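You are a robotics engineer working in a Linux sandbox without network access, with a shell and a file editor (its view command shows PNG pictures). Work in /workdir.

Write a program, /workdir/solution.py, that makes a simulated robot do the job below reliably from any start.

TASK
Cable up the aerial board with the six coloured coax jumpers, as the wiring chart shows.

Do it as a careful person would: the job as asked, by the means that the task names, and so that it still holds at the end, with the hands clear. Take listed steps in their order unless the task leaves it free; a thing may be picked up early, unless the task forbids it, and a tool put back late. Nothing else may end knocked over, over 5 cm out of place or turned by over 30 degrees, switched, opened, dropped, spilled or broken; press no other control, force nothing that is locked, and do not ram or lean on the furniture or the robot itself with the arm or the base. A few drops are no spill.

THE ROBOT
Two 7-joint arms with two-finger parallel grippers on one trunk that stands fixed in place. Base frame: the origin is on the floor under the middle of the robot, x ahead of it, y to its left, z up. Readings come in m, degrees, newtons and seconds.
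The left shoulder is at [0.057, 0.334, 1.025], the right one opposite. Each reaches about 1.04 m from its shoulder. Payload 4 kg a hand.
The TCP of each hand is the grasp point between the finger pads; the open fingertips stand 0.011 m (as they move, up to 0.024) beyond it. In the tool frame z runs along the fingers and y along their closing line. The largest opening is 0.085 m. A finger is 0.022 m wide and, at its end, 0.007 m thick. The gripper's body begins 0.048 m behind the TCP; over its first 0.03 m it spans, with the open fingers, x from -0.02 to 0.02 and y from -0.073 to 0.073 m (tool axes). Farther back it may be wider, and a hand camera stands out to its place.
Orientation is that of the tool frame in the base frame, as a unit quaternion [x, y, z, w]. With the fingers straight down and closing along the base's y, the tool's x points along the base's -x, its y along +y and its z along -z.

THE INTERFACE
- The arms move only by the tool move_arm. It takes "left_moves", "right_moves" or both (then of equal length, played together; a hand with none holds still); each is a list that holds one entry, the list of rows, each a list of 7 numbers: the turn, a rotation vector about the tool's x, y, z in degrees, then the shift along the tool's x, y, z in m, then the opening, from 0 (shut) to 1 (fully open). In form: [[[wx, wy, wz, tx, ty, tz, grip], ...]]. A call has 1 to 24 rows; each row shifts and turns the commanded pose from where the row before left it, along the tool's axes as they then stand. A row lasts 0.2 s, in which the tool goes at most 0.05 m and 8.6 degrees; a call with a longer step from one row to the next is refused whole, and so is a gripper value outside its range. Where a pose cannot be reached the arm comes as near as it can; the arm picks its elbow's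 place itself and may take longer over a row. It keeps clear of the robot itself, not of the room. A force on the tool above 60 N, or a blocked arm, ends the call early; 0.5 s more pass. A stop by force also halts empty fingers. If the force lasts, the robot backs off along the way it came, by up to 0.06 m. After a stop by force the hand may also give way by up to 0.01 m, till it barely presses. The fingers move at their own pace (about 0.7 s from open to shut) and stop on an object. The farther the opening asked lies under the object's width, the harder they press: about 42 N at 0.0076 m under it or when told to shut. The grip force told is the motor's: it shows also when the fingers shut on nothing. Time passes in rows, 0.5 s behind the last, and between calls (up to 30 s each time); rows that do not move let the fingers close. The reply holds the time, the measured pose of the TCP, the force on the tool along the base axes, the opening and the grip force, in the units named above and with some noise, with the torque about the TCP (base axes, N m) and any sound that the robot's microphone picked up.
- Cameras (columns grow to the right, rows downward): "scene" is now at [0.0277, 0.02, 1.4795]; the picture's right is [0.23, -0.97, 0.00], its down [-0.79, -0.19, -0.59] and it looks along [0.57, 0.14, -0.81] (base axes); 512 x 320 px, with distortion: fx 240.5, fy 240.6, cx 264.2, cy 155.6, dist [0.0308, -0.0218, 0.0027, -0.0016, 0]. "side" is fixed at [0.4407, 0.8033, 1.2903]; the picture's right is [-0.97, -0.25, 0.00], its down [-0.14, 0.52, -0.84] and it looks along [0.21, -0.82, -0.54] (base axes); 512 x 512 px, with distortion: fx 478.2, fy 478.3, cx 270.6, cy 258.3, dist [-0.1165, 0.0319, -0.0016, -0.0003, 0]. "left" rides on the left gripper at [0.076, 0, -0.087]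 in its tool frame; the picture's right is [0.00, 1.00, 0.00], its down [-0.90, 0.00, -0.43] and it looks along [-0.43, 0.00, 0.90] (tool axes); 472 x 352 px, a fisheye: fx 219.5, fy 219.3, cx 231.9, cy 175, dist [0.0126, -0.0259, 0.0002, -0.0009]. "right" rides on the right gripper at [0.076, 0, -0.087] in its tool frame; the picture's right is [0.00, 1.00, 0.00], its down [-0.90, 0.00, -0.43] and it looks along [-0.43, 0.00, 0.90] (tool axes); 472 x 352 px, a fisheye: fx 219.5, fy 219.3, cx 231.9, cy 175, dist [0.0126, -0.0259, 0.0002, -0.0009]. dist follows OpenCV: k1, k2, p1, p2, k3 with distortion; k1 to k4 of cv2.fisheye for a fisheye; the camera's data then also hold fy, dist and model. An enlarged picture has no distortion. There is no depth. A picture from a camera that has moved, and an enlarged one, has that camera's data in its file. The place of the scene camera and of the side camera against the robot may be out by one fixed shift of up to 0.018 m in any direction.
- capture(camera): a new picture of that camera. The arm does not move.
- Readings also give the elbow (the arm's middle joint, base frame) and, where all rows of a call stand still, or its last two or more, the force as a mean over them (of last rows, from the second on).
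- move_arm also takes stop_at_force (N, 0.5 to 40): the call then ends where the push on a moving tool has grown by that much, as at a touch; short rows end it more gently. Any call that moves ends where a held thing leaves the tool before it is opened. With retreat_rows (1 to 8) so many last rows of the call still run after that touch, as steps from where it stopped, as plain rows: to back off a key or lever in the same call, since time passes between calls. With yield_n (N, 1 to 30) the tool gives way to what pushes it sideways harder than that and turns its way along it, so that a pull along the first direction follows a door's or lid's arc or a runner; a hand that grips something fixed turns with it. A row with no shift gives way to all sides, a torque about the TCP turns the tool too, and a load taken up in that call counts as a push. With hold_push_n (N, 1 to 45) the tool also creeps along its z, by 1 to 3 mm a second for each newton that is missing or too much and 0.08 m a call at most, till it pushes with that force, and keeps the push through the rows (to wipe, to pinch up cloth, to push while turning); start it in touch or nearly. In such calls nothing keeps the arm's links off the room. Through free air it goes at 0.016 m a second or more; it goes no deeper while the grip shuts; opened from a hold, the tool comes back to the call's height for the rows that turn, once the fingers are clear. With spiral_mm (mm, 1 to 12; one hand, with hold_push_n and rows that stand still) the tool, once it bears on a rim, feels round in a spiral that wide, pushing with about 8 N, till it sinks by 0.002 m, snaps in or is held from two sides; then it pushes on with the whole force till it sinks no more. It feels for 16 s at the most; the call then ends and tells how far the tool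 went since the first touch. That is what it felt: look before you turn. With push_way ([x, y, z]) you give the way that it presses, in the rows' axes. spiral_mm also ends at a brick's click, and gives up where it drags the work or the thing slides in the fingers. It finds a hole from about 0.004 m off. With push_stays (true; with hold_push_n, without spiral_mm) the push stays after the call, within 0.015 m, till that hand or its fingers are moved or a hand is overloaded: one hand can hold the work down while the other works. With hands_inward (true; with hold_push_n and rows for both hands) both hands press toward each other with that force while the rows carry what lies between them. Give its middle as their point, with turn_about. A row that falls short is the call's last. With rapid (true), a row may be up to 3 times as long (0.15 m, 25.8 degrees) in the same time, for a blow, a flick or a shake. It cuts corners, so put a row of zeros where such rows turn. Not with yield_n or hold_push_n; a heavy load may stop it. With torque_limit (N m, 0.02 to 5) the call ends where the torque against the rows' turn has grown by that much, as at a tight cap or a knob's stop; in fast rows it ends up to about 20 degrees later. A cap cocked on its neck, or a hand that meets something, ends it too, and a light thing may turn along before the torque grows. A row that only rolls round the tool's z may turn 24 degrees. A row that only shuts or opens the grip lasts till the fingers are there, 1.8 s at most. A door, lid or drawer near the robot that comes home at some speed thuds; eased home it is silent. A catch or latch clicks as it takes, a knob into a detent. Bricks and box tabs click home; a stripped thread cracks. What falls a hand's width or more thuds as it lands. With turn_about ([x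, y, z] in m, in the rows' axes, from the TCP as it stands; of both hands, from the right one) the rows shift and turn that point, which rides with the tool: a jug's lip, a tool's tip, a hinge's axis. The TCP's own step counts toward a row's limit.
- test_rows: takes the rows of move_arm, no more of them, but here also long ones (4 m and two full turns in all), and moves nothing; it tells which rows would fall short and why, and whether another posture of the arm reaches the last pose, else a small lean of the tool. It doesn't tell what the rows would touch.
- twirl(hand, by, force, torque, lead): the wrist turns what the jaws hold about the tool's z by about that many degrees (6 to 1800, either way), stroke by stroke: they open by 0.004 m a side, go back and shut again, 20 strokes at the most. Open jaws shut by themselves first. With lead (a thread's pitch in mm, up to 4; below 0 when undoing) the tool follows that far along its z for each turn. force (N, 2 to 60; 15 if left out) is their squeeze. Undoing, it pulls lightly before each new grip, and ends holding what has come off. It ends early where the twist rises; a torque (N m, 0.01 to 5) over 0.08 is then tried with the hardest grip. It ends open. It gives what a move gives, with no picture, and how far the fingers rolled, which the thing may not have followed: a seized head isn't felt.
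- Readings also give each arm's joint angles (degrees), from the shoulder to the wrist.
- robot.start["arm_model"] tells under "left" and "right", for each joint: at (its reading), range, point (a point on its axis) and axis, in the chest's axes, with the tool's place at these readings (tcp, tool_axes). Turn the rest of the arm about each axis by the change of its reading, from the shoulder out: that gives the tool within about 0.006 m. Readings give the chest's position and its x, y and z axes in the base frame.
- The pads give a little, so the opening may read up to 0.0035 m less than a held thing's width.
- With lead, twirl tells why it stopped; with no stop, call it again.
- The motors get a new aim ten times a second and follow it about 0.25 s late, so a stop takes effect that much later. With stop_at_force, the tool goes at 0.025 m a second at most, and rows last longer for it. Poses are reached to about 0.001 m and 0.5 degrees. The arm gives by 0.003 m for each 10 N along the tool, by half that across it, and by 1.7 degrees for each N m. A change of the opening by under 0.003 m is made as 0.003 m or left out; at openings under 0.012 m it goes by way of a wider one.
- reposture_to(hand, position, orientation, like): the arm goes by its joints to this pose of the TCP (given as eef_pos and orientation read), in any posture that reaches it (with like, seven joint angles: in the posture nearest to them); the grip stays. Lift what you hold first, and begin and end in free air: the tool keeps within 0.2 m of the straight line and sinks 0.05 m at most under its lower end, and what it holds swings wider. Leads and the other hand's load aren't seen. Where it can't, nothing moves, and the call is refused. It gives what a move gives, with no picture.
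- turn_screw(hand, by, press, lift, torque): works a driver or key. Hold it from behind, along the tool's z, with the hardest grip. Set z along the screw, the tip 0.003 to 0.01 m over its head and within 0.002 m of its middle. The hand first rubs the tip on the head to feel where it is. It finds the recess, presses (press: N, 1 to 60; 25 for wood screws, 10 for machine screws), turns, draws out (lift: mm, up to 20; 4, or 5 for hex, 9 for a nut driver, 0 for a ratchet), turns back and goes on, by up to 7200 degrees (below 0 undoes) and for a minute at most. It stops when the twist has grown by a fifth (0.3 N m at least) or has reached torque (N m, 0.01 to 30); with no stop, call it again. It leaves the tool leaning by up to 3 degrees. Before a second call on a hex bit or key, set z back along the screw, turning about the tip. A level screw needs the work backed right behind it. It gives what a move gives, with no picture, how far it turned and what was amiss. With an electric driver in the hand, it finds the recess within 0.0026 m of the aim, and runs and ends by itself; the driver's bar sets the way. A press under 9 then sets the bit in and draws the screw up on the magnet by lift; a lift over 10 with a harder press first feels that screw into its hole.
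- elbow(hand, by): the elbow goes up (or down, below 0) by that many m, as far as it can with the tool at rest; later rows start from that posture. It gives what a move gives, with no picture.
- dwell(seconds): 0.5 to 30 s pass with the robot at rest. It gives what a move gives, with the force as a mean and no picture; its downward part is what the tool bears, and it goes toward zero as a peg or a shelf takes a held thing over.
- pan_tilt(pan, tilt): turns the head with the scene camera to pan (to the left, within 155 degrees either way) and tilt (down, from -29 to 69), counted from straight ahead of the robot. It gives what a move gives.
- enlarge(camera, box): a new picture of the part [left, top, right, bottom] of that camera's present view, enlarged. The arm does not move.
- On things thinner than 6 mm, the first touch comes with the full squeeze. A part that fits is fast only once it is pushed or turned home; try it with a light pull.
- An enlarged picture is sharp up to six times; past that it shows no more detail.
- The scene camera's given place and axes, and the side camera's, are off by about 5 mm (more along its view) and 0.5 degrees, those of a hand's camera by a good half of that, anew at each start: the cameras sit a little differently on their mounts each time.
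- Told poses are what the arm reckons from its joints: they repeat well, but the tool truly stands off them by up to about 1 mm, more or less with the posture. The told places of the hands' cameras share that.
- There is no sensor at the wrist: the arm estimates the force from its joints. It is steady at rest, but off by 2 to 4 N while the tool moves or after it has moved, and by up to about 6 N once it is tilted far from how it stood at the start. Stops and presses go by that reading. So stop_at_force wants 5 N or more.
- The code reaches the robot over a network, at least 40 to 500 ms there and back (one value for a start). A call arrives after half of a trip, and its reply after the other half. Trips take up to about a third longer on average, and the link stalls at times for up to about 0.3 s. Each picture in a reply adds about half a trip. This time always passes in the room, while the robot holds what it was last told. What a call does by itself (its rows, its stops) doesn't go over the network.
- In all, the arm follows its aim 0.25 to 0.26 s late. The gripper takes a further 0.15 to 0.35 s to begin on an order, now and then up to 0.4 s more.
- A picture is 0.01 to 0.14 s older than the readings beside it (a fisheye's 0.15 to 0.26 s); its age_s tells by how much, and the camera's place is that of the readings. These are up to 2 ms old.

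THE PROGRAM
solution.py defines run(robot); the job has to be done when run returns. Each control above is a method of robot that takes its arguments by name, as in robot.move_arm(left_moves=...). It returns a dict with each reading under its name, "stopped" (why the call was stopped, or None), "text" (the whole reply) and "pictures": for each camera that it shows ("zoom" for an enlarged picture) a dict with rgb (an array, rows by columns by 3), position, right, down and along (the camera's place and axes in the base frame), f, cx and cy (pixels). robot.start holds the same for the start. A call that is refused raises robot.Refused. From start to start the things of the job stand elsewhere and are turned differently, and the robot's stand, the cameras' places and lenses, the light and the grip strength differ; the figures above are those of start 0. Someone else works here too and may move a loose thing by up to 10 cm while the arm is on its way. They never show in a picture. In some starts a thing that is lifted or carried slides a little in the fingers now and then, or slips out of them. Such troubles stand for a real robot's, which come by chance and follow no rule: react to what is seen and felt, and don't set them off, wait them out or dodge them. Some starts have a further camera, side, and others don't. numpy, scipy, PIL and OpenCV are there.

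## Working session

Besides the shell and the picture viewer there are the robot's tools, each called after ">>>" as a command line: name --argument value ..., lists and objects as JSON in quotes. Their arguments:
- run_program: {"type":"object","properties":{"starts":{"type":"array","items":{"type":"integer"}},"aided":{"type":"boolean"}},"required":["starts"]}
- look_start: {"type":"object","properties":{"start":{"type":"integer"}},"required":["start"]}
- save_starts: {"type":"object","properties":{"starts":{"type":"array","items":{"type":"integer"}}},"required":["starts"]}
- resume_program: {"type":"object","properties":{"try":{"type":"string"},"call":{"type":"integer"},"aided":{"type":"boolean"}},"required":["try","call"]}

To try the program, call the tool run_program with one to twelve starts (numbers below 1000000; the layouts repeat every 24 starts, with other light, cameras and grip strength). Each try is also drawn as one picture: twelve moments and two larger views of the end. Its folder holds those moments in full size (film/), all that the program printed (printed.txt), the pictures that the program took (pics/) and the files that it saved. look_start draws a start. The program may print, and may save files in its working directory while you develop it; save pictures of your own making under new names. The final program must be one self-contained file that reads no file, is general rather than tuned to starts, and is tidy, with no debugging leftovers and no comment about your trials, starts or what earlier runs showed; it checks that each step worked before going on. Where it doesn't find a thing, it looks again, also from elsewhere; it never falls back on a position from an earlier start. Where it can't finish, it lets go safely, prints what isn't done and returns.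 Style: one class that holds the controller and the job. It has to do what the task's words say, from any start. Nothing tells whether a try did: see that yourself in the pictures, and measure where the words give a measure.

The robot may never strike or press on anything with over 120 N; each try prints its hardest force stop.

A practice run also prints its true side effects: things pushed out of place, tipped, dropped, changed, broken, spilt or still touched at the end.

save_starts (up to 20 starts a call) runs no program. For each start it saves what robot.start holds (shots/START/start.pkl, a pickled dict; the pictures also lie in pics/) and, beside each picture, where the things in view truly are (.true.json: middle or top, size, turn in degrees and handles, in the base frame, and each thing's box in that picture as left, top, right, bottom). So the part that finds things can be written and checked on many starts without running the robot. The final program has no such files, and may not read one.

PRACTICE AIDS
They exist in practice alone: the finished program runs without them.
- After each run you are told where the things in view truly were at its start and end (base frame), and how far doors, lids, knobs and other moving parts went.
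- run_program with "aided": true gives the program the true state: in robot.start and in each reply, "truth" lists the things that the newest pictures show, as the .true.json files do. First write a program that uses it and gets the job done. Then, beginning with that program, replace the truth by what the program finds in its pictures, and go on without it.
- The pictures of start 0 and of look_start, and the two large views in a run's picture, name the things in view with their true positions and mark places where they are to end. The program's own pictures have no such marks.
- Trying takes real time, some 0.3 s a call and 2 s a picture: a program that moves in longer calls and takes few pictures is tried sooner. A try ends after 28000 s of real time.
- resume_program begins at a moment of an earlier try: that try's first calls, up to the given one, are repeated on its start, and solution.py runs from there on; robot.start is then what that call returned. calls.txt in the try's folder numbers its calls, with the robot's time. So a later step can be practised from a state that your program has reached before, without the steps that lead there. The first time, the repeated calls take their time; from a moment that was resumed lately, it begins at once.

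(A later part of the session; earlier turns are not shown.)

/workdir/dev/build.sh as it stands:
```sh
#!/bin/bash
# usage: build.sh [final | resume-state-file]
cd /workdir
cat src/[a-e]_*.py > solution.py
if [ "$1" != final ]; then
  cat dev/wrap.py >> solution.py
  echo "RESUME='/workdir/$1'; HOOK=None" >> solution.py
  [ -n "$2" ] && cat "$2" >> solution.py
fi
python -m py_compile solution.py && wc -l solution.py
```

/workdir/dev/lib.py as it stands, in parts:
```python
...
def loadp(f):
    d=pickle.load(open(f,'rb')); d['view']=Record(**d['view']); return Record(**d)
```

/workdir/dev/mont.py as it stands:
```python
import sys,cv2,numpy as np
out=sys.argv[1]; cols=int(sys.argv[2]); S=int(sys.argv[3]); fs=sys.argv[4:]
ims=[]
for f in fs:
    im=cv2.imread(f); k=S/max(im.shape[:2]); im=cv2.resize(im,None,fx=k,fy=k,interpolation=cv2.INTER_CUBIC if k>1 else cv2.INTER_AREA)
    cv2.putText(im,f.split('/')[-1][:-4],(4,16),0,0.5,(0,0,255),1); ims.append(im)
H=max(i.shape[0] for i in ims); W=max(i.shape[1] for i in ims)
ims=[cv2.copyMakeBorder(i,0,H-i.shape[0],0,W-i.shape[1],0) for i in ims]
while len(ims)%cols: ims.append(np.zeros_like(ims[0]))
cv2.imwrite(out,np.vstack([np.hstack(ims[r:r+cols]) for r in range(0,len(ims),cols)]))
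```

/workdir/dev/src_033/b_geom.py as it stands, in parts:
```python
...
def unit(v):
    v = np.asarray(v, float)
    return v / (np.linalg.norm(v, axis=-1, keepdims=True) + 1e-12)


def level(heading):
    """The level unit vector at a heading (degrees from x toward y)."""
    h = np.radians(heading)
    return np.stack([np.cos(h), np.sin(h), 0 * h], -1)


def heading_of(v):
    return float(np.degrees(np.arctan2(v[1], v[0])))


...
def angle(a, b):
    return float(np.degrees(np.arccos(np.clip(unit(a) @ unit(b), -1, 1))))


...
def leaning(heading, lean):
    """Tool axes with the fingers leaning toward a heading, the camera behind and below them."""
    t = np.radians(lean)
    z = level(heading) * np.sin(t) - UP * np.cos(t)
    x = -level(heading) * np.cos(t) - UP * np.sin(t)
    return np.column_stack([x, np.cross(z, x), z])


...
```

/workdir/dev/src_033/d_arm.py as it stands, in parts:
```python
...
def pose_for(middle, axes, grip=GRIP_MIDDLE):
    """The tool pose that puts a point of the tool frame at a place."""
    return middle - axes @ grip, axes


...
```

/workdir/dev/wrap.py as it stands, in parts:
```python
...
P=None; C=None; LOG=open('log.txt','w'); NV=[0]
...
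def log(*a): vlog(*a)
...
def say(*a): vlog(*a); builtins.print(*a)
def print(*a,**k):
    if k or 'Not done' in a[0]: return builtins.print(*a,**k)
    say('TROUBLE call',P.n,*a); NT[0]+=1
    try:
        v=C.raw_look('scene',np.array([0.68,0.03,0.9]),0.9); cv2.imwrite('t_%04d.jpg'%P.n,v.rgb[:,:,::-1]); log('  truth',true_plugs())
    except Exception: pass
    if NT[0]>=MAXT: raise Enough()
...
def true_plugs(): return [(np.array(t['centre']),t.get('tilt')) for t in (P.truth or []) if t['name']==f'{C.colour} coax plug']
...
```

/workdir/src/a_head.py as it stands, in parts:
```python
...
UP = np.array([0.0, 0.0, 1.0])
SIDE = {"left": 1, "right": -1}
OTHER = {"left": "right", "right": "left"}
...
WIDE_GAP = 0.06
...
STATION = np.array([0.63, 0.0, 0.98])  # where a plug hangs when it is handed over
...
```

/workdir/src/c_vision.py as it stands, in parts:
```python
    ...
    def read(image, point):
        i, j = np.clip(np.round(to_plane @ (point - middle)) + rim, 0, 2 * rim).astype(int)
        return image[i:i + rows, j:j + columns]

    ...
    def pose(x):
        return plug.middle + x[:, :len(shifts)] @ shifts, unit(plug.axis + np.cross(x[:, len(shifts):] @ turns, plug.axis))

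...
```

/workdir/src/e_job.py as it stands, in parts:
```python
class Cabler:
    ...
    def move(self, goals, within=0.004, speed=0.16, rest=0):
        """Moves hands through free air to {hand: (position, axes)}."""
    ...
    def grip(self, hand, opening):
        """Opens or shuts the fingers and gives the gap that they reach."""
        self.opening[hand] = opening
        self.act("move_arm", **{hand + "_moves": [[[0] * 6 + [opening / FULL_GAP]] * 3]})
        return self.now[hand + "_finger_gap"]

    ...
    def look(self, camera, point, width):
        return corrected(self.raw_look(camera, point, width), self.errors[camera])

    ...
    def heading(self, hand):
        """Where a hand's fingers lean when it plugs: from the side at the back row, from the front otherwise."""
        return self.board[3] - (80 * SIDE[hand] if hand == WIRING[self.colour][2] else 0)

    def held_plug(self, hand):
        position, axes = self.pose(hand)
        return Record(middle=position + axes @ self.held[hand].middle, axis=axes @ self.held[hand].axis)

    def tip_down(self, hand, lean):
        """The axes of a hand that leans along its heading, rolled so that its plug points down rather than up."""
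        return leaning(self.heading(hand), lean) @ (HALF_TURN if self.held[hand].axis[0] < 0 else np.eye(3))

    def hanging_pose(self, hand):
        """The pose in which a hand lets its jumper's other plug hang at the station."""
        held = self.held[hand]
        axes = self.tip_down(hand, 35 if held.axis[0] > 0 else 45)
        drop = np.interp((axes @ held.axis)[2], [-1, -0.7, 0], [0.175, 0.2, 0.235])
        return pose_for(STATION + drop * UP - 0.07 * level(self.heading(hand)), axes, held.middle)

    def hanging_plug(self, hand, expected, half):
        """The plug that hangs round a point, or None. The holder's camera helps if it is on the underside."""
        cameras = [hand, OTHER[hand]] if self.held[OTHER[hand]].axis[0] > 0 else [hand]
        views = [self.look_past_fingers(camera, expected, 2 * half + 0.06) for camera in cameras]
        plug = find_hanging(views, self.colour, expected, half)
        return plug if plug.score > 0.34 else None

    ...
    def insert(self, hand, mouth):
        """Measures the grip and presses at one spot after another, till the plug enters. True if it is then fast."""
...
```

```bash
cd /workdir && dev/L 035_start16 330 430 175
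```

```text
331 588   hanging [0.61   0.0061 0.9732] [ 0.1545  0.0144 -0.9879] 9 [0.6 0.6] err [-1.   1.1  1.2] tilt 9 1.0s
333 592   follow [ 0.   0.2 -0.4] 0.60 terr [-0.1  1.3 -1.3] tilt 9
334 595   took left 0.0139 [ 4.7  0.  20.3]
335 595   held left [ 5.  -0.8 20.7] ang 49.3 True score 0.37 tilt 8 terr [-0.   0.1 -0.8] tilt 9
335 595 == step blue {'left': True, 'right': False} 6
335 595 hand_over right
340 605 == step blue {'left': True, 'right': None} 6
340 605 take_hanging right
345 609   hanging [ 0.6036 -0.0113  0.9967] [-0.2149 -0.3891 -0.8958] 26 [0.56 0.57] err [-0.4  0.7  1.7] tilt 26 1.2s
349 615   hanging [ 0.604  -0.0109  0.9965] [-0.2228 -0.3864 -0.895 ] 26 [0.62 0.58] err [0.  1.1 1.5] tilt 26 1.0s
352 618   hanging [ 0.6042 -0.0109  0.9962] [-0.2205 -0.3915 -0.8934] 27 [0.63 0.54] err [0.2 1.1 1.2] tilt 26 1.0s
354 622   follow [-3.6 -2.2 -3.6] 0.20 terr [ 14.2  -2.7 -26.9] tilt 27
356 622   hanging [0.5903 0.016  0.9814] [-0.2247 -0.3801 -0.8972] 26 [0.54 0.58] err [0.3 1.  0.4] tilt 27 0.9s
358 626   follow [ 0.2 -0.5 -1.5] 0.07 terr [12.9 -5.7 -1.8] tilt 24
360 626   hanging [0.5834 0.0278 0.9876] [-0.0003 -0.4039 -0.9148] 24 [0.57 0.39] err [-0.6  0.8  0.6] tilt 24 0.9s
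362 630   follow [ 8.8  2.  -0.6] 0.33 terr [-8.6  2.4  9.3] tilt 24
363 632   took right 0.0133 [ 3.3 -0.  19.5]
364 632   held right [ 7.8 -0.  19.1] ang 63.8 False score 0.39 tilt 29 terr [-8.3  0.4 13.8] tilt 23
364 632 == step blue {'left': False, 'right': False} 6
364 632 hand_over right
367 639 == step blue {'left': False, 'right': None} 6
367 639 take_hanging right
372 644   hanging [ 0.6004 -0.0133  0.98  ] [-0.2206 -0.4131 -0.8835] 28 [0.63 0.59] err [-0.6  0.7  1. ] tilt 28 1.3s
376 650   hanging [ 0.6006 -0.0131  0.9798] [-0.2246 -0.4006 -0.8883] 27 [0.57 0.57] err [-0.4  0.9  0.8] tilt 28 1.0s
379 654   hanging [ 0.6006 -0.0133  0.9796] [-0.2249 -0.4169 -0.8807] 28 [0.67 0.54] err [-0.4  0.7  0.6] tilt 28 1.0s
381 657   follow [-3.  -1.1 -0.9] 0.26 terr [ 16.2  -1.1 -20.5] tilt 27
383 657   hanging [0.5899 0.0131 0.973 ] [-0.2606 -0.3604 -0.8956] 26 [0.53 0.59] err [-0.1  0.1  0. ] tilt 27 0.9s
385 661   follow [ 0.1 -0.5 -1.5] 0.05 terr [15.  -9.7 -8.7] tilt 25
387 661   hanging [0.5772 0.0298 0.9766] [-0.0545 -0.4103 -0.9103] 24 [0.56 0.41] err [0.2 0.8 0.6] tilt 25 1.1s
389 665   follow [9.1 3.4 3. ] 0.35 terr [-9.3  2.3  9. ] tilt 24
390 668   took right 0.0133 [ 0.8 -0.  18.4]
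391 668   held right [ 6.1 -0.2 18.9] ang 55.1 True score 0.30 tilt 22 terr [-10.7  -0.6  15.9] tilt 24
391 668 == step blue {'left': False, 'right': True} 6
391 668 hand_over left
393 672   ! move_arm stopped in row 2 (left hand): the held thing left the tool; the commanded pose is now the measured one |  | ['stopped in row 2 (left hand): the held thing
393 672 TROUBLE call 393 blue jumper: move_arm was stopped: stopped in row 2 (left hand): the held thing left the tool; the commanded pose is now the measured one
394 672   truth [(array([ 0.61 , -0.065,  1.132]), 5), (array([ 0.624, -0.102,  1.115]), 21)]
398 678 == step blue {'left': None, 'right': True} 6
398 678 take_hanging left
405 690   hanging [0.622  0.0091 0.9832] [-0.3477 -0.4094 -0.8435] 32 [0.14 0.06] err [   7.    96.1 -182.8] tilt 22 1.4s
405 690   hanging None [(array([ 0.599, -0.05 ,  1.183]), 4), (array([ 0.615, -0.087,  1.166]), 22)]
408 694   hanging [0.6513 0.0394 0.9943] [-0.0147 -0.4573 -0.8892] 27 [0.12 0.06] err [  52.3   89.4 -188.7] tilt 4 1.8s
408 694   hanging None [(array([ 0.599, -0.05 ,  1.183]), 4), (array([ 0.615, -0.087,  1.166]), 22)]
411 698   hanging [ 0.6096 -0.0219  0.9688] [ 0.0122 -0.4095 -0.9122] 24 [0.12 0.06] err [  -5.4   65.1 -197.2] tilt 22 1.7s
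411 698   hanging None [(array([ 0.598, -0.051,  1.183]), 4), (array([ 0.615, -0.087,  1.166]), 22)]
414 702   hanging [0.6288 0.0454 0.9431] [-0.2201  0.0565 -0.9738] 13 [0.11 0.08] err [  13.8  132.4 -222.9] tilt 22 1.5s
414 702   hanging None [(array([ 0.598, -0.05 ,  1.183]), 4), (array([ 0.615, -0.087,  1.166]), 22)]
414 702 TROUBLE call 414 blue jumper: the hanging plug was not found
415 702   truth [(array([ 0.598, -0.051,  1.183]), 4), (array([ 0.615, -0.087,  1.166]), 22)]
417 707 let_go
427 741 == step blue {'left': None, 'right': None} 6
427 741 pick_up
429 745   top 0.85 [0. 0. 0. 0.]
```

```bash
cd /workdir && python dev/mont.py /tmp/m.jpg 4 400 runs/035_start15/o_0341* runs/035_start15/o_0347* runs/035_start15/o_0399* runs/035_start15/o_0402*; python dev/mont.py /tmp/m2.jpg 4 400 runs/035_start16/o_0352* runs/035_start16/o_0356* runs/035_start16/o_0360* runs/035_start16/o_0364* runs/035_start16/o_0391* runs/035_start16/t_0394* runs/035_start16/t_0415* runs/034_start1/o_0348*
```

```text
(no output)
```

View /tmp/m.jpg

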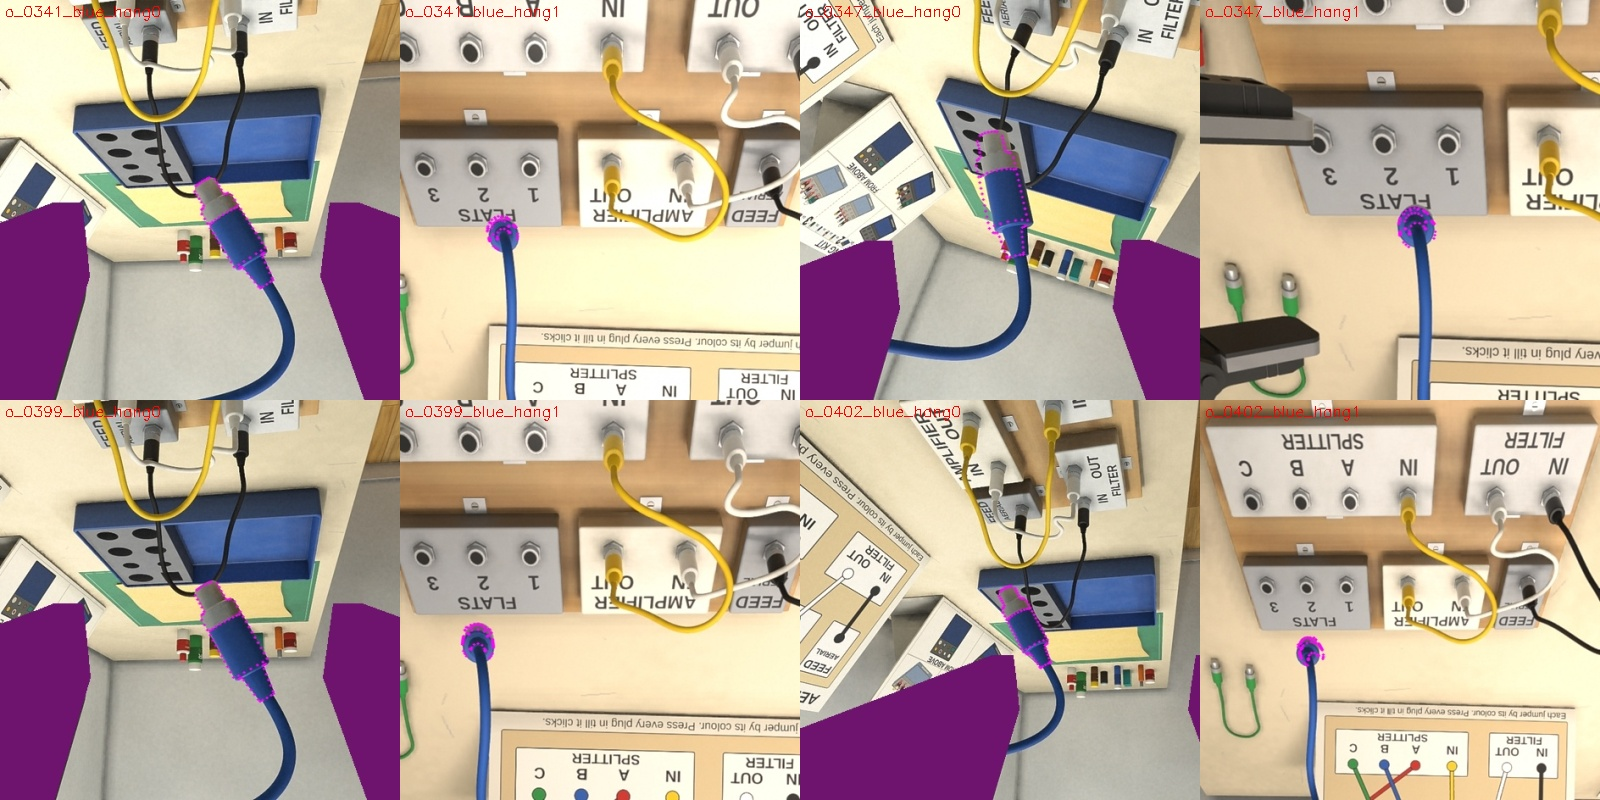

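View /tmp/m2.jpg

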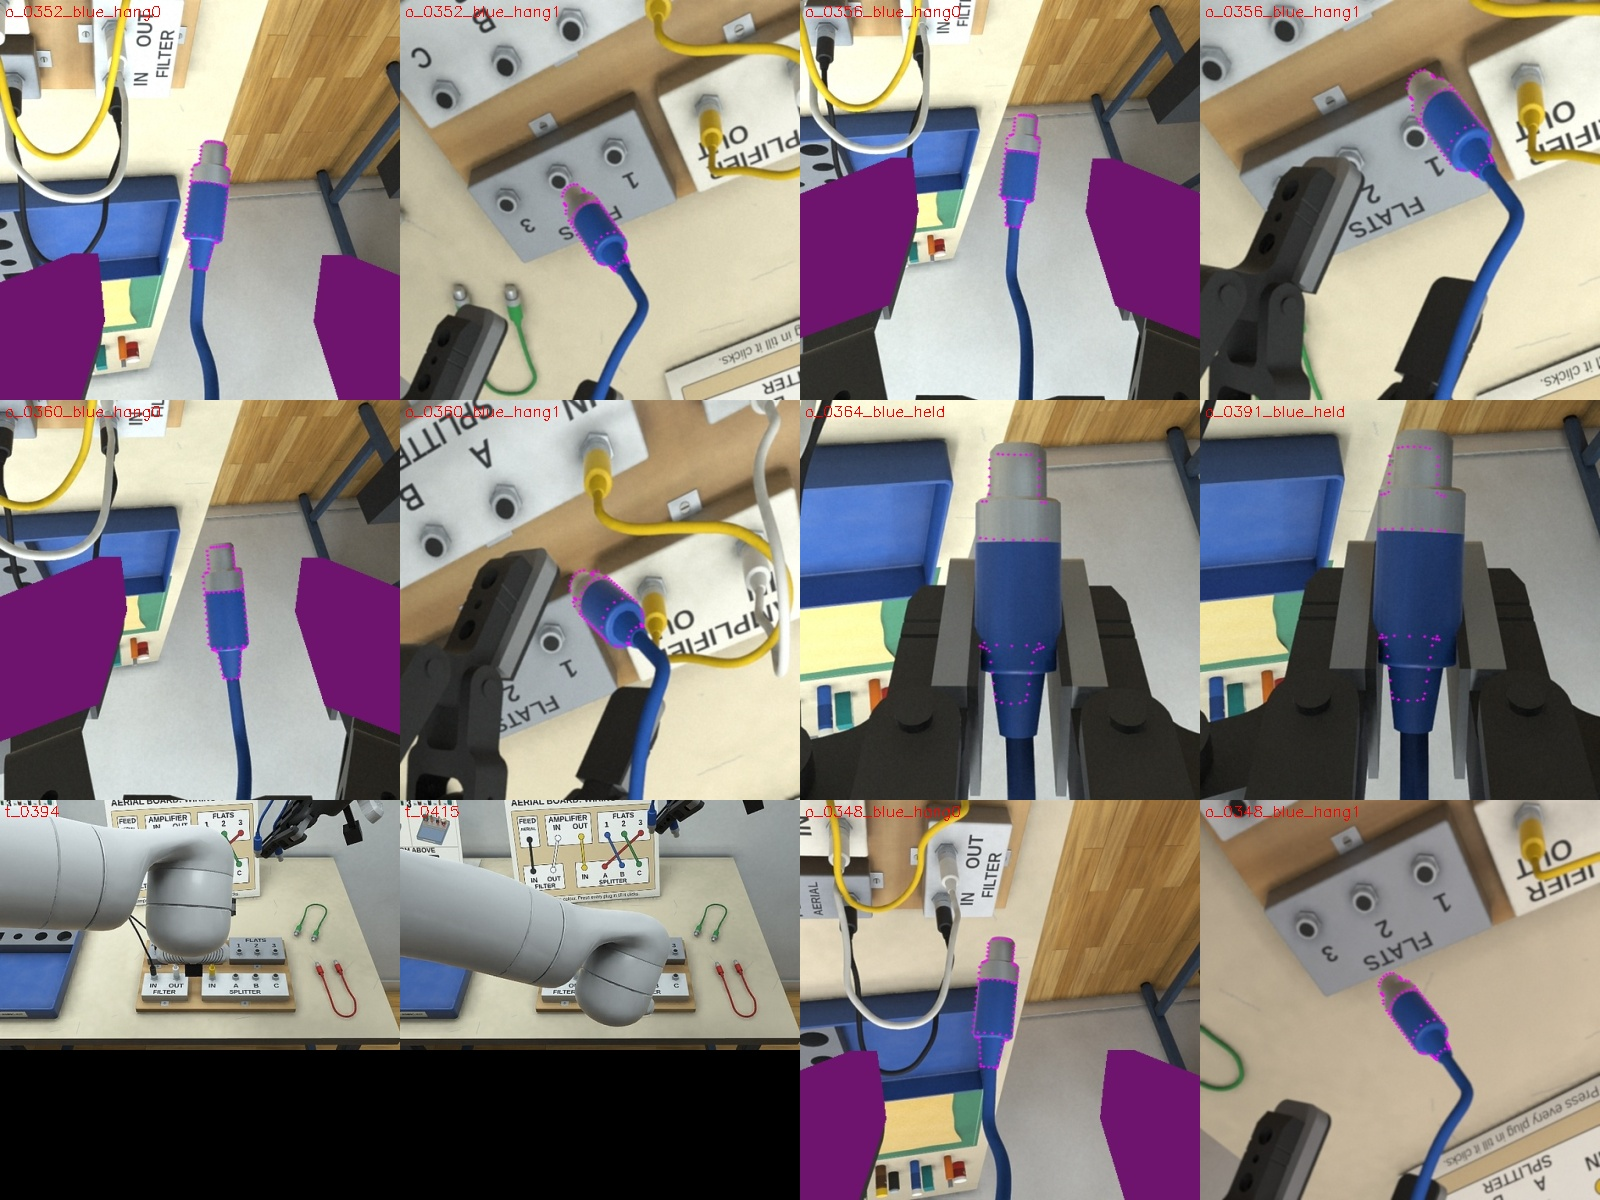

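```bash
cd /workdir && dev/L 035_start16 300 330 190; awk '$1>=335 && $1<=354' runs/035_start16/log.txt | grep "move\|plan_take\|reposture" | cut -c1-120;  dev/L 034_start1 300 326 190 | grep "grasp\|took\|hanging \["
```

```text
302 534   top 0.85 [0. 0. 0. 0.]
308 534   grasp right 3.7 [0.8704 0.0194 0.7652] z [ 0.4111  0.5753 -0.7071] y [ 0.8137 -0.5814 -0.    ] x [0.4111 0.5753 0.7071] D 0.707 open 25 14
312 551   grasp right 3.8 [0.8708 0.0191 0.7652] z [ 0.4081  0.5775 -0.7071] y [ 0.8167 -0.5771 -0.    ] x [0.4081 0.5775 0.7071] D 0.708 open 25 14
318 560   took right 0.0139 [-3.9  0.  20.4]
320 566 == step blue {'left': None, 'right': False} 6
320 566 take_hanging left
328 584   hanging [0.6099 0.0058 0.9736] [ 0.1507  0.0166 -0.9884] 9 [0.62 0.58] err [-1.1  0.8  1.6] tilt 9 1.2s
336 598    move left 7 [0.5506, 0.001, 1.1071] [ 22.  24. -36.  80.  47.  64. 112.] [-1.0, 0.6, 0.8] 0.0139
336 598    move right 7 [0.633, -0.1084, 1.0802] [ -8.  34. -15.  71. -38.  68. -92.] [0.3, -1.3, 1.3] 0.0139
337 599    move left 5 [0.5512, -0.0004, 1.1781] [ 24.  24. -37.  68.  44.  75. 119.] [0.0, 0.0, 0.7] 0.0139
337 599    move right 5 [0.6567, -0.0165, 1.0608] [  3.  39. -14.  65. -37.  62. -99.] [0.0, -2.4, -0.1] 0.0139
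338 601    move left 4 [0.5518, 0.0003, 1.1779] [ 23.  23. -38.  68.  44.  74. 119.] [0.9, 0.9, 1.5] 0.0139
338 601    move right 4 [0.627, -0.0173, 0.9927] [  1.  39. -17.  80. -41.  51. -89.] [-0.1, -1.6, 1.9] 0.0139
339 603    move right 3 [0.6269, -0.017, 0.9922] [  1.  39. -17.  79. -41.  51. -89.] [0.0, -1.9, 1.6] 0.0601
340 605    move right 5 [0.6012, -0.1582, 1.0182] [-15.  34. -16.  85. -42.  62. -79.] [0.1, -0.4, 0.7] 0.0601
341 606    move right 3 [0.6012, -0.1578, 1.0179] [-15.  34. -16.  85. -42.  62. -79.] [0.0, -0.5, 0.9] 0.0601
342 607    reposture right [ 0.605 -0.139  1.047] [-10.  31. -12.  82. -42.  65. -83.] [-10.  32. -12.  81. -42.  66. -8
343 609    move right 3 [0.6067, -0.1281, 1.0489] [ -9.  32. -12.  81. -43.  65. -83.] [0.3, -1.4, 1.2] 0.0601
345 609    plan_take 17.3 lean 37 head 113
345 609    plan_take 25.1 lean 36 head 120
345 609    plan_take 10.7 lean 43 head 111
346 612    move left 5 [0.5613, 0.0212, 1.1784] [  1.  19. -49.  76.  29.  59. 154.] [-0.7, -0.5, 0.6] 0.0139
346 612    plan_take 10.7 lean 43 head 111
347 615    move right 7 [0.6203, -0.0526, 1.0512] [  3.  51. -12.  42. -33.  95. -96.] [-0.5, -0.3, 0.8] 0.0601
349 615    plan_take 15.2 lean 37 head 113
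350 618    move right 4 [0.6198, -0.0465, 1.0558] [   7.   52.  -10.   36.  -30.   98. -100.] [1.2, 0.1, 0.8] 0.0601
353 622    move right 8 [0.6096, -0.0181, 1.0152] [  9.  51. -10.  45. -30.  90. -98.] [-0.5, -1.9, 0.9] 0.0601
306 498   grasp right 4.8 [0.8335 0.0674 0.7664] z [ 0.3609  0.6112 -0.7044] y [ 0.8986 -0.4301  0.0872] x [0.2497 0.6644 0.7044] D 0.696 open 28 14
310 515   grasp right 4.9 [0.8341 0.0682 0.7664] z [ 0.3719  0.6045 -0.7044] y [ 0.8906 -0.4464  0.0872] x [0.2617 0.6598 0.7044] D 0.695 open 28 14
314 522   took right 0.014 [-6.  -0.  22.4]
324 545   hanging [0.6158 0.0029 0.9727] [ 0.158  -0.0093 -0.9874] 9 [0.54 0.56] err [-0.2 -0.1  1.7] tilt 9 1.7s
```

```bash
cd /workdir && python - <<'E'
import sys,re; sys.path.insert(0,'/workdir/dev')
from lib import *
import collections
rows=[]
for f in sorted(glob.glob('runs/03[45]_*/log.txt')):
    L=open(f).read().split('\n'); col=None; cur=None
    for l in L:
        m=re.search(r'== step (\w+) (\{.*\})',l)
        if m: col=m[1]; held=eval(m[2])
        m=re.search(r'take_hanging (\w+)',l)
        if m: cur=dict(run=f[5:-8],call=l.split()[0],col=col,hand=m[1],firm=held[OTHER[m[1]]],ax=None,plans=[],fol=[]); rows.append(cur)
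        m=re.search(r'hanging \[(.*?)\] \[(.*?)\]',l)
        if m and cur and cur['ax'] is None: cur['ax']=np.array(m[2].split(),float)
        m=re.search(r'plan_take (\S+) lean (\S+) head (\S+)',l)
        if m and cur: cur['plans'].append(m.groups())
        m=re.search(r'follow \[(.*?)\] (\S+)',l)
        if m and cur: cur['fol'].append(float(m[2]))
print(len(rows))
for r in rows:
    if r['plans'] and (float(r['plans'][-1][1])<41 or float(r['plans'][-1][0])>7 or len(r['fol'])!=1):
        a=r['ax']; print(r['run'],r['call'],r['col'],r['hand'],r['firm'],'tilt %.0f dir %.0f'%(angle(a,-UP),heading_of(a)),r['plans'][-1],r['fol'])
E
```

```text
165
034_start1 168 white left True tilt 30 dir -130 ('9.5', '46', '-45') [0.45]
034_start1 250 yellow left True tilt 14 dir -155 ('7.1', '39', '-4') [0.67]
034_start1 336 blue right True tilt 28 dir -117 ('19.1', '34', '111') [0.23]
034_start1 359 blue right True tilt 28 dir -140 ('18.8', '43', '119') [0.59]
034_start1 382 blue left True tilt 32 dir -17 ('10.8', '75', '13') [0.54]
034_start1 491 green left True tilt 34 dir -124 ('9.8', '48', '-43') [0.61]
034_start1 577 red left True tilt 21 dir -128 ('7.2', '43', '-15') [0.7]
034_start3 82 black left True tilt 15 dir 136 ('7.4', '39', '-77') [0.66]
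034_start3 166 white right True tilt 14 dir -99 ('7.3', '39', '83') [0.54]
034_start3 183 white left True tilt 31 dir -95 ('7.5', '48', '-16') [0.51]
034_start3 434 green right True tilt 17 dir -142 ('7.2', '43', '94') [0.64]
034_start3 451 green left True tilt 32 dir -66 ('8.3', '62', '-8') [0.66]
034_start4 82 black left True tilt 15 dir 136 ('7.4', '39', '-78') [0.56]
034_start4 252 yellow left True tilt 17 dir -139 ('7.8', '40', '-10') [0.63]
034_start4 437 green left True tilt 33 dir -72 ('8.3', '59', '-10') [0.5]
034_start6 170 white right True tilt 13 dir -93 ('6.9', '39', '83') [0.49]
034_start6 187 white left True tilt 32 dir -102 ('8.0', '46', '-18') [0.52]
034_start6 466 green left True tilt 31 dir -65 ('8.1', '62', '-8') [0.65]
034_start6 557 red right True tilt 15 dir -130 ('7.4', '39', '83') [0.64]
035_start12 82 black left True tilt 15 dir 123 ('7.5', '39', '-84') [0.61]
035_start12 165 white left True tilt 34 dir -105 ('8.0', '48', '-23') [0.52]
035_start12 340 blue right True tilt 34 dir 156 ('8.3', '56', '90') [0.51]
035_start12 357 blue left True tilt 30 dir -21 ('9.2', '75', '-7') [0.64]
035_start12 530 red left True tilt 19 dir -134 ('7.5', '40', '-16') [0.69]
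035_start13 181 white left True tilt 35 dir -154 ('16.8', '43', '-66') [0.37]
035_start13 460 green left True tilt 32 dir -72 ('8.3', '62', '-14') [0.56]
035_start14 82 black left True tilt 16 dir 134 ('7.5', '39', '-79') [0.64]
035_start14 162 white right True tilt 15 dir -122 ('7.5', '39', '81') [0.53]
035_start14 179 white left True tilt 31 dir -88 ('7.6', '54', '-14') [0.49]
035_start14 246 white left True tilt 30 dir -98 ('7.3', '48', '-18') [0.52]
035_start14 498 green right True tilt 16 dir -102 ('8.4', '43', '112') [0.57]
035_start15 82 black left True tilt 15 dir 129 ('7.6', '39', '-79') [0.63]
035_start15 183 white left True tilt 34 dir -112 ('10.0', '51', '-36') [0.46]
035_start15 332 blue right False tilt 32 dir -19 ('8.7', '51', '64') []
035_start15 352 blue right False tilt 32 dir -18 ('12.9', '45', '81') []
035_start16 82 black left True tilt 16 dir 130 ('7.8', '39', '-80') [0.65]
035_start16 168 white left True tilt 29 dir -123 ('9.1', '48', '-39') [0.44]
035_start16 340 blue right True tilt 26 dir -119 ('15.2', '37', '113') [0.2, 0.07, 0.33]
035_start16 367 blue right False tilt 28 dir -118 ('17.0', '37', '113') [0.26, 0.05, 0.35]
035_start17 82 black left True tilt 15 dir 132 ('7.5', '39', '-80') [0.61]
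035_start17 165 white left True tilt 25 dir -121 ('8.4', '48', '-39') [0.47]
035_start17 436 green left True tilt 30 dir -100 ('7.2', '48', '-19') [0.62]
035_start18 82 black left True tilt 16 dir 131 ('7.9', '39', '-79') [0.6]
035_start18 205 white left True tilt 36 dir -164 ('23.2', '41', '-64') [0.36]
035_start18 353 yellow left True tilt 18 dir -138 ('7.9', '43', '-29') [0.68]
035_start18 438 blue left True tilt 30 dir -109 ('8.4', '46', '-19') [0.64]
035_start18 542 green left True tilt 35 dir -132 ('12.5', '43', '-41') [0.64, 0.64]
035_start18 629 red right True tilt 16 dir -134 ('7.7', '39', '81') [0.61]
035_start19 187 white left True tilt 33 dir -89 ('8.1', '51', '-15') [0.49]
035_start19 354 blue right True tilt 18 dir -145 ('7.4', '40', '94') [0.64]
035_start19 371 blue left True tilt 32 dir -64 ('8.4', '65', '-8') [0.63]
035_start19 474 green left True tilt 34 dir -131 ('12.2', '43', '-41') [0.63]
```

```bash
cd /workdir && cat > /tmp/hk.py <<'E'
def HOOK(C):
    C.now=P.dwell(seconds=0.5)
    def shots(tag):
        for cam,pt,w in (('scene',np.array([0.6,-0.01,1.1]),0.5),('right',np.array([0.6,-0.01,1.08]),0.4),('left',np.array([0.6,-0.01,1.08]),0.5)):
            v=C.look(cam,pt,w); cv2.imwrite(f'x_{tag}_{cam}.jpg',v.rgb[:,:,::-1])
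        try:
            r=P.capture(camera='side'); cv2.imwrite(f'x_{tag}_side.jpg',r['pictures']['side']['rgb'][:,:,::-1])
        except Exception as e: say(e)
    shots('a')
    p,a=C.pose('right'); C.move({'right':(p+0.045*a[:,2],a)},speed=0.05,rest=2); shots('b')
E
dev/build.sh runs/035_start16/s_0340.pkl /tmp/hk.py
```

```text
1556 solution.py
```

>>> resume_program --try "035_start16" --call 350 --aided true

```text
start 16: the program ran to its end; ended at 624 s after 10 calls; force stops 0; side effects: blue jumper a is still touched; blue jumper is still touched; picture: runs/036_start16/film.png
truly, at the start (base frame, m): black coax jumper middle [0.548, 0.276, 0.743]; black coax plug middle [0.637, 0.275, 0.747], turned -83.0 degrees; black coax plug middle [0.623, 0.229, 0.747], turned 71.0 degrees; white coax jumper middle [0.819, -0.064, 0.745]; white coax plug middle [0.86, -0.143, 0.747], turned 17.0 degrees; white coax plug middle [0.805, -0.153, 0.747], turned 7.0 degrees; yellow coax jumper middle [0.823, 0.321, 0.743]; yellow coax plug middle [0.751, 0.271, 0.747], turned -70.0 degrees; yellow coax plug middle [0.733, 0.316, 0.747], turned -85.0 degrees; red coax jumper middle [0.594, -0.29, 0.743]; red coax plug middle [0.676, -0.255, 0.747], turned -81.0 degrees; red coax plug middle [0.682, -0.303, 0.747], turned -81.0 degrees; blue coax jumper middle [0.824, -0.025, 0.745]; blue coax plug middle [0.835, 0.065, 0.747], turned 166.0 degrees; blue coax plug middle [0.88, 0.043, 0.747], turned 158.0 degrees; green coax jumper middle [0.884, -0.281, 0.743]
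truly, at the end (base frame, m): black coax jumper middle [0.663, 0.166, 0.882]; black coax plug middle [0.699, 0.144, 0.803], turned 133.0 degrees; black coax plug middle [0.62, 0.145, 0.803], turned 138.0 degrees; white coax jumper middle [0.656, 0.078, 0.887]; white coax plug middle [0.62, 0.093, 0.803], turned -126.0 degrees; white coax plug middle [0.699, 0.072, 0.803], turned -114.0 degrees; yellow coax jumper middle [0.658, 0.042, 0.873]; yellow coax plug middle [0.619, 0.011, 0.803], turned -138.0 degrees; yellow coax plug middle [0.699, 0.013, 0.803], turned -135.0 degrees; red coax jumper middle [0.594, -0.29, 0.743]; red coax plug middle [0.676, -0.255, 0.747], turned -81.0 degrees; red coax plug middle [0.682, -0.303, 0.747], turned -81.0 degrees; blue coax jumper middle [0.605, -0.003, 1.111]; blue coax plug middle [0.569, 0.017, 1.157], turned -114.0 degrees; blue coax plug middle [0.591, 0.014, 0.98], turned -159.0 degrees; green coax jumper middle [0.884, -0.281, 0.743]
end: calls 350 clock 622.8 seated 6
```

```bash
cd /workdir && python dev/mont.py /tmp/m.jpg 4 450 runs/036_start16/x_a_* runs/036_start16/x_b_*
```

```text
(no output)
```

View /tmp/m.jpg

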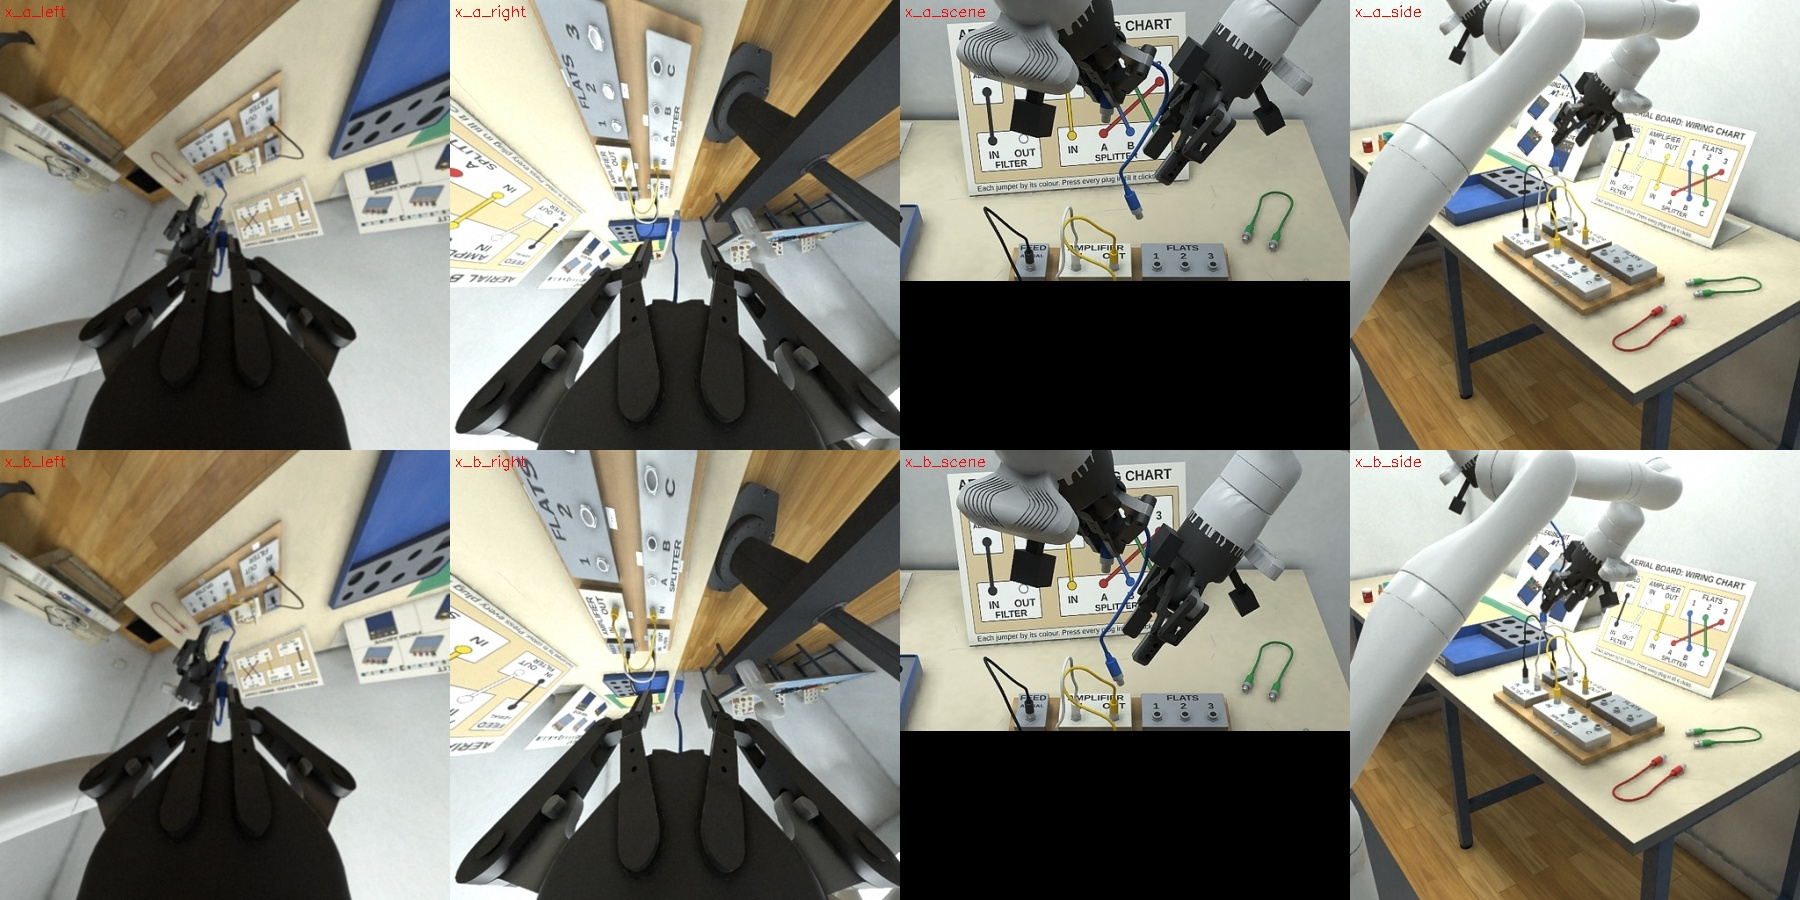

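```bash
cd /workdir && cat > dev/t_yaw.py <<'E'
import sys,re; sys.path.insert(0,'/workdir/dev')
from lib import *
for f in sorted(glob.glob('runs/03[345]_*/log.txt')):
    run=f[:-8]; L=open(f).read().split('\n'); seq=[]
    for l in L:
        m=re.search(r'== step (\w+) (\{.*\})',l)
        if m: col=m[1]; seq=[]
        m=re.search(r'take_hanging (\w+)',l)
        if m: hand=m[1]
        m=re.search(r'^(\d+) .* hanging \[(.*?)\] \[(.*?)\]',l)
        if m:
            d=loadp(f'{run}/v_{int(m[1]):04d}.pkl'); a=np.array(m[3].split(),float); hp=d.pose[OTHER[hand]]
            seq.append((heading_of(hp[1][:,2]),heading_of(a),angle(a,-UP),heading_of(np.array(m[2].split(),float)-hp[0])))
            if len(seq)>1 and abs(seq[-1][0]-seq[-2][0])>8: print(run[5:],m[1],col,hand,'holder %.0f->%.0f tip %.0f->%.0f tilt %.0f->%.0f offset dir %.0f->%.0f'%tuple(np.array(seq[-2:]).T.ravel()))
E
python dev/t_yaw.py | tail -32
```

```text
033_start1 327 blue right holder -4->-54 tip -120->-121 tilt 29->29 offset dir -18->-69
033_start1 346 blue right holder -5->-55 tip -127->-175 tilt 29->29 offset dir -16->-67
034_start1 91 black left holder -5->21 tip 124->125 tilt 16->17 offset dir 25->51
034_start1 159 white right holder -4->-29 tip -165->-161 tilt 9->9 offset dir 28->2
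034_start1 345 blue right holder -4->-29 tip -117->-117 tilt 28->28 offset dir -17->-43
034_start1 370 blue right holder -4->-29 tip -140->-141 tilt 28->28 offset dir -10->-35
035_start14 507 green right holder 1->-24 tip -102->-103 tilt 16->16 offset dir -2->-27
035_start14 613 red right holder 1->-24 tip -128->-129 tilt 16->16 offset dir -22->-48
035_start16 159 white right holder 0->-25 tip -171->161 tilt 8->9 offset dir 25->1
035_start16 349 blue right holder -1->-26 tip -119->-120 tilt 26->26 offset dir -14->-38
035_start16 376 blue right holder -0->-25 tip -118->-119 tilt 28->27 offset dir -16->-41
035_start19 566 red right holder 2->-23 tip -129->-129 tilt 16->16 offset dir -24->-49
```

```bash
cd /workdir && dev/L 035_start14 179 226 150 | grep -v "== step\|truth"; dev/L 035_start18 205 240 150 | grep -v "== step\|truth"; grep -h "  held" runs/03[45]_*/log.txt | awk '{for(i=1;i<=NF;i++) if($i=="score") print $(i+1)}' | sort -n | awk '{a[NR]=$1} END{print NR, a[1],a[2],a[3],a[4],a[5],a[6],a[8],a[10],a[15],a[20],a[int(NR/2)]}'
```

```text
179 341 take_hanging left
184 345   hanging [0.6107 0.0063 0.9809] [ 0.0174 -0.5075 -0.8615] 31 [0.49 0.51] err [0.7 1.3 0.9] tilt 30 1.3s
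187 350   hanging [0.6106 0.0064 0.9806] [ 0.026  -0.5094 -0.8602] 31 [0.49 0.5 ] err [0.6 1.4 0.6] tilt 30 1.0s
189 354   follow [0.  0.1 0.3] 0.49 terr [-1.5  1.1 -0.3] tilt 30
190 357   took left 0.0139 [ 3.9 -0.  20. ]
191 357   held left [ 4.5  1.  20.7] ang 48.9 True score 0.46 tilt 20 terr [-1.5  1.2 -0.1] tilt 20
191 357 carry_to_board
194 364 plug_in right AMPLIFIER IN
198 367   held right [ 6.2 -1.1 19.5] ang 50.7 True score 0.48 tilt 4 terr [-0.   0.3 -0.7] tilt 2
205 376   pressed (True, True)
209 387   seated AMPLIFIER IN right BA [0.6587 0.0419 0.7906] true (array([0.659, 0.041, 0.803]), 1)
209 387 plug_in left FILTER OUT
213 391   held left [ 5.7  1.3 19.1] ang 45.8 True score 0.49 tilt 3 terr [ 0.6  2.1 -1.6] tilt 0
222 404   pressed (True, False)
224 405   held left [ 5.5  2.  24.3] ang 24.6 False score 0.18 tilt 21 terr [ 9.1  2.4 11.3] tilt 14
224 405 TROUBLE call 224 white jumper: the plug has shifted in the fingers
205 336 take_hanging left
210 340   hanging [ 0.6347 -0.0051  0.9876] [-0.5596 -0.1565 -0.8138] 36 [0.47 0.51] err [-0.3 -0.1  0.6] tilt 35 1.2s
213 344   hanging [ 0.6349 -0.0049  0.9877] [-0.5525 -0.1521 -0.8195] 35 [0.47 0.53] err [-0.1  0.1  0.7] tilt 35 1.0s
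215 348   follow [ 0.   0.1 -0.1] 0.36 terr [-0.2 -0.2 -0.6] tilt 35
216 350   took left 0.0137 [ 4.2  0.  19.3]
217 350   held left [ 6.1 -0.9 18.6] ang 57.7 True score 0.42 tilt 30 terr [ 2.3  0.1 -2.7] tilt 29
217 350 carry_to_board
220 358 plug_in right AMPLIFIER IN
224 361   held right [ 4.6  0.4 20.1] ang 48.6 True score 0.40 tilt 2 terr [ 0.2  0.8 -0.5] tilt 2
231 369   pressed (True, True)
235 379   seated AMPLIFIER IN right BA [0.7    0.1393 0.7908] true (array([0.701, 0.139, 0.804]), 0)
235 379 plug_in left FILTER OUT
239 382   held left [ 6.   0.2 18.2] ang 58.0 False score 0.53 tilt 1 terr [ 1.1  0.5 -2.8] tilt 1
239 382 TROUBLE call 239 white jumper: the plug has shifted in the fingers
295 0.18 0.29 0.30 0.33 0.33 0.35 0.35 0.37 0.38 0.40 0.50
```

```bash
cd /workdir && awk '$1>=213 && $1<=224' runs/035_start14/log.txt | grep "nudge\|probe\|press" | cut -c1-120; dev/L 035_start14 225 275 150 | grep -v "truth"; grep -h "  held" runs/03[45]_*/log.txt | grep "score 0.[12]\|score 0.3[0-5]" | cut -c1-130;  grep -h "pressed (True, False)" runs/03[345]_*/log.txt | wc -l; grep -h "pressed (False, False)" runs/03[345]_*/log.txt | wc -l;  grep -h "pressed (True, True)" runs/03[345]_*/log.txt | wc -l
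```

```text
216 395   probe left mouth [0.2 0.2] [0.3, -0.1, -1.4]
217 396    nudge [  0.    0.  -12.5] h 7.4 [-0.2, 3.0, 11.4] off 1.2 0.4 
218 397    nudge [-1.  2. -5.] h 6.8 [-0.8, 2.9, 17.7] off 1.8 0.3 
219 399    nudge [ -2.3   2.4 -11. ] h 5.1 [1.1, 0.8, 28.6] off 2.8 0.6 
220 400    nudge [-0.2  0.8 -4. ] h 2.1 [0.9, 0.4, 29.9] off 3.2 0.7 
221 401    nudge [-0.3  0.6 -4. ] h -5.6 [3.3, -2.0, 24.5] off 2.5 0.5 
222 404    nudge [ 3.9 -5.8 36.5] h 12.6 [1.2, 1.3, -3.2] off 2.0 -0.5 
222 404   pressed (True, False)
230 418 == step white {'left': False, 'right': None} 3
230 418 unplug right AMPLIFIER IN
238 435   took right 0.0137 [ 5.  -0.  19.6]
239 439   ! move_arm None |  | ['heard: pop']
240 439   held right [ 3.9 -0.9 19.1] ang 45.3 True score 0.46 tilt 1 terr [-1.7 -0.4  0.7] tilt 1
241 441 == step white {'left': False, 'right': True} 2
241 441 hand_over left
246 451 == step white {'left': None, 'right': True} 2
246 451 take_hanging left
251 456   hanging [ 0.6147 -0.0058  0.9865] [-0.0716 -0.5003 -0.8629] 30 [0.5  0.49] err [0.7 1.2 0.5] tilt 29 1.2s
254 460   hanging [ 0.6146 -0.0061  0.9866] [-0.0607 -0.4998 -0.864 ] 30 [0.5  0.49] err [0.6 0.9 0.6] tilt 29 1.0s
256 464   follow [-0.   0.6 -0.2] 0.52 terr [-1.   1.2 -0.2] tilt 29
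257 466   took left 0.0137 [ 4.7 -0.  20.2]
258 466   held left [ 5.5  1.2 20.9] ang 48.5 True score 0.45 tilt 20 terr [-0.8  1.2 -0. ] tilt 20
258 466 == step white {'left': True, 'right': True} 2
258 466 carry_to_board
261 473 plug_in right AMPLIFIER IN
265 477   held right [ 4.3 -1.3 19. ] ang 45.7 True score 0.37 tilt 1 terr [-1.1  0.1  0.4] tilt 1
272 486   pressed (True, True)
184 300   held right [ 3.5  0.8 20.4] ang 49.0 True score 0.33 tilt 2 terr [ 1.4  0.4 -3.1] tilt 0
352 549   held right [ 6.2  0.5 20.8] ang 48.8 True score 0.35 tilt 20 terr [ 1.6 -0.7 -3.3] tilt 21
193 321   held left [ 6.   0.2 20. ] ang 50.6 True score 0.29 tilt 21 terr [-0.2 -0.7 -2.6] tilt 24
157 306   held left [ 4.   0.2 21.4] ang 46.8 True score 0.33 tilt 6 terr [-1.4 -0.2  0.2] tilt 8
224 405   held left [ 5.5  2.  24.3] ang 24.6 False score 0.18 tilt 21 terr [ 9.1  2.4 11.3] tilt 14
187 342   held right [ 7.3  0.5 19.7] ang 50.7 True score 0.35 tilt 3 terr [-0.1  1.  -0.7] tilt 1
391 668   held right [ 6.1 -0.2 18.9] ang 55.1 True score 0.30 tilt 22 terr [-10.7  -0.6  15.9] tilt 24
280 449   held right [ 4.9  0.3 19.1] ang 48.1 True score 0.35 tilt 6 terr [ 0.6  0.9 -1.7] tilt 3
1
39
182
```

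```bash
cd /workdir && cat > dev/hk_kink.py <<'E'
def HOOK(C):
    self=C; giver=min([h for h in SIDE if not C.held[h].firm],key=lambda h:C.held_plug(h).middle[2]); keeper=OTHER[giver]
    top, ahead = self.hanging_pose(keeper), level(self.heading(keeper))
    kept = top[0] + top[1] @ self.held[keeper].middle
    lean=np.clip(angle(self.held[giver].axis, UP), 35, 60)
    axes = self.tip_down(giver, lean)
    way = [(0.07, kept + 0.12 * unit(ahead - level(self.heading(giver))) - 0.09 * UP),(0.0, kept + 0.1 * ahead - 0.11 * UP)]
    for lower, place in way:
        self.move({keeper: (top[0] - lower * UP, top[1]), giver: pose_for(place, axes, self.held[giver].middle)},0.01, speed=0.1)
    axes = self.tip_down(giver, lean+EXTRA)
    place=STATION + LEVER * (UP + axes @ self.held[giver].axis) - DOWN*UP
    self.move({giver: pose_for(place, axes, self.held[giver].middle)},0.01, speed=0.1,rest=2)
    say('force',C.now[keeper+'_force'],C.now[giver+'_force'])
    v=C.look('scene',np.array([0.6,-0.01,1.1]),0.5); cv2.imwrite('x_a.jpg',v.rgb[:,:,::-1])
    self.held[giver] = None
    self.grip(giver, WIDE_GAP)
    self.move({giver: pose_for(STATION - 0.15 * level(self.heading(giver)) + 0.02 * UP, axes)}, 0.01)
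    self.move({giver: pose_for(STATION - 0.12 * level(self.heading(giver)) + 0.05 * UP, leaning(self.heading(giver),45))}, 0.01,rest=4)
    p=C.hanging_plug(giver,STATION,0.06)
    v=C.look('scene',np.array([0.6,-0.01,1.1]),0.5); cv2.imwrite('x_b.jpg',v.rgb[:,:,::-1])
    say(EXTRA,LEVER,DOWN,p and (p.middle,'tilt %.0f dir %.0f'%(angle(p.axis,-UP),heading_of(p.axis))),true_plugs())
E
(cat dev/hk_kink.py; echo "EXTRA,LEVER,DOWN=25,0.04,0.0") > /tmp/hk.py; dev/build.sh runs/035_start16/s_0335.pkl /tmp/hk.py
```

```text
1568 solution.py
```

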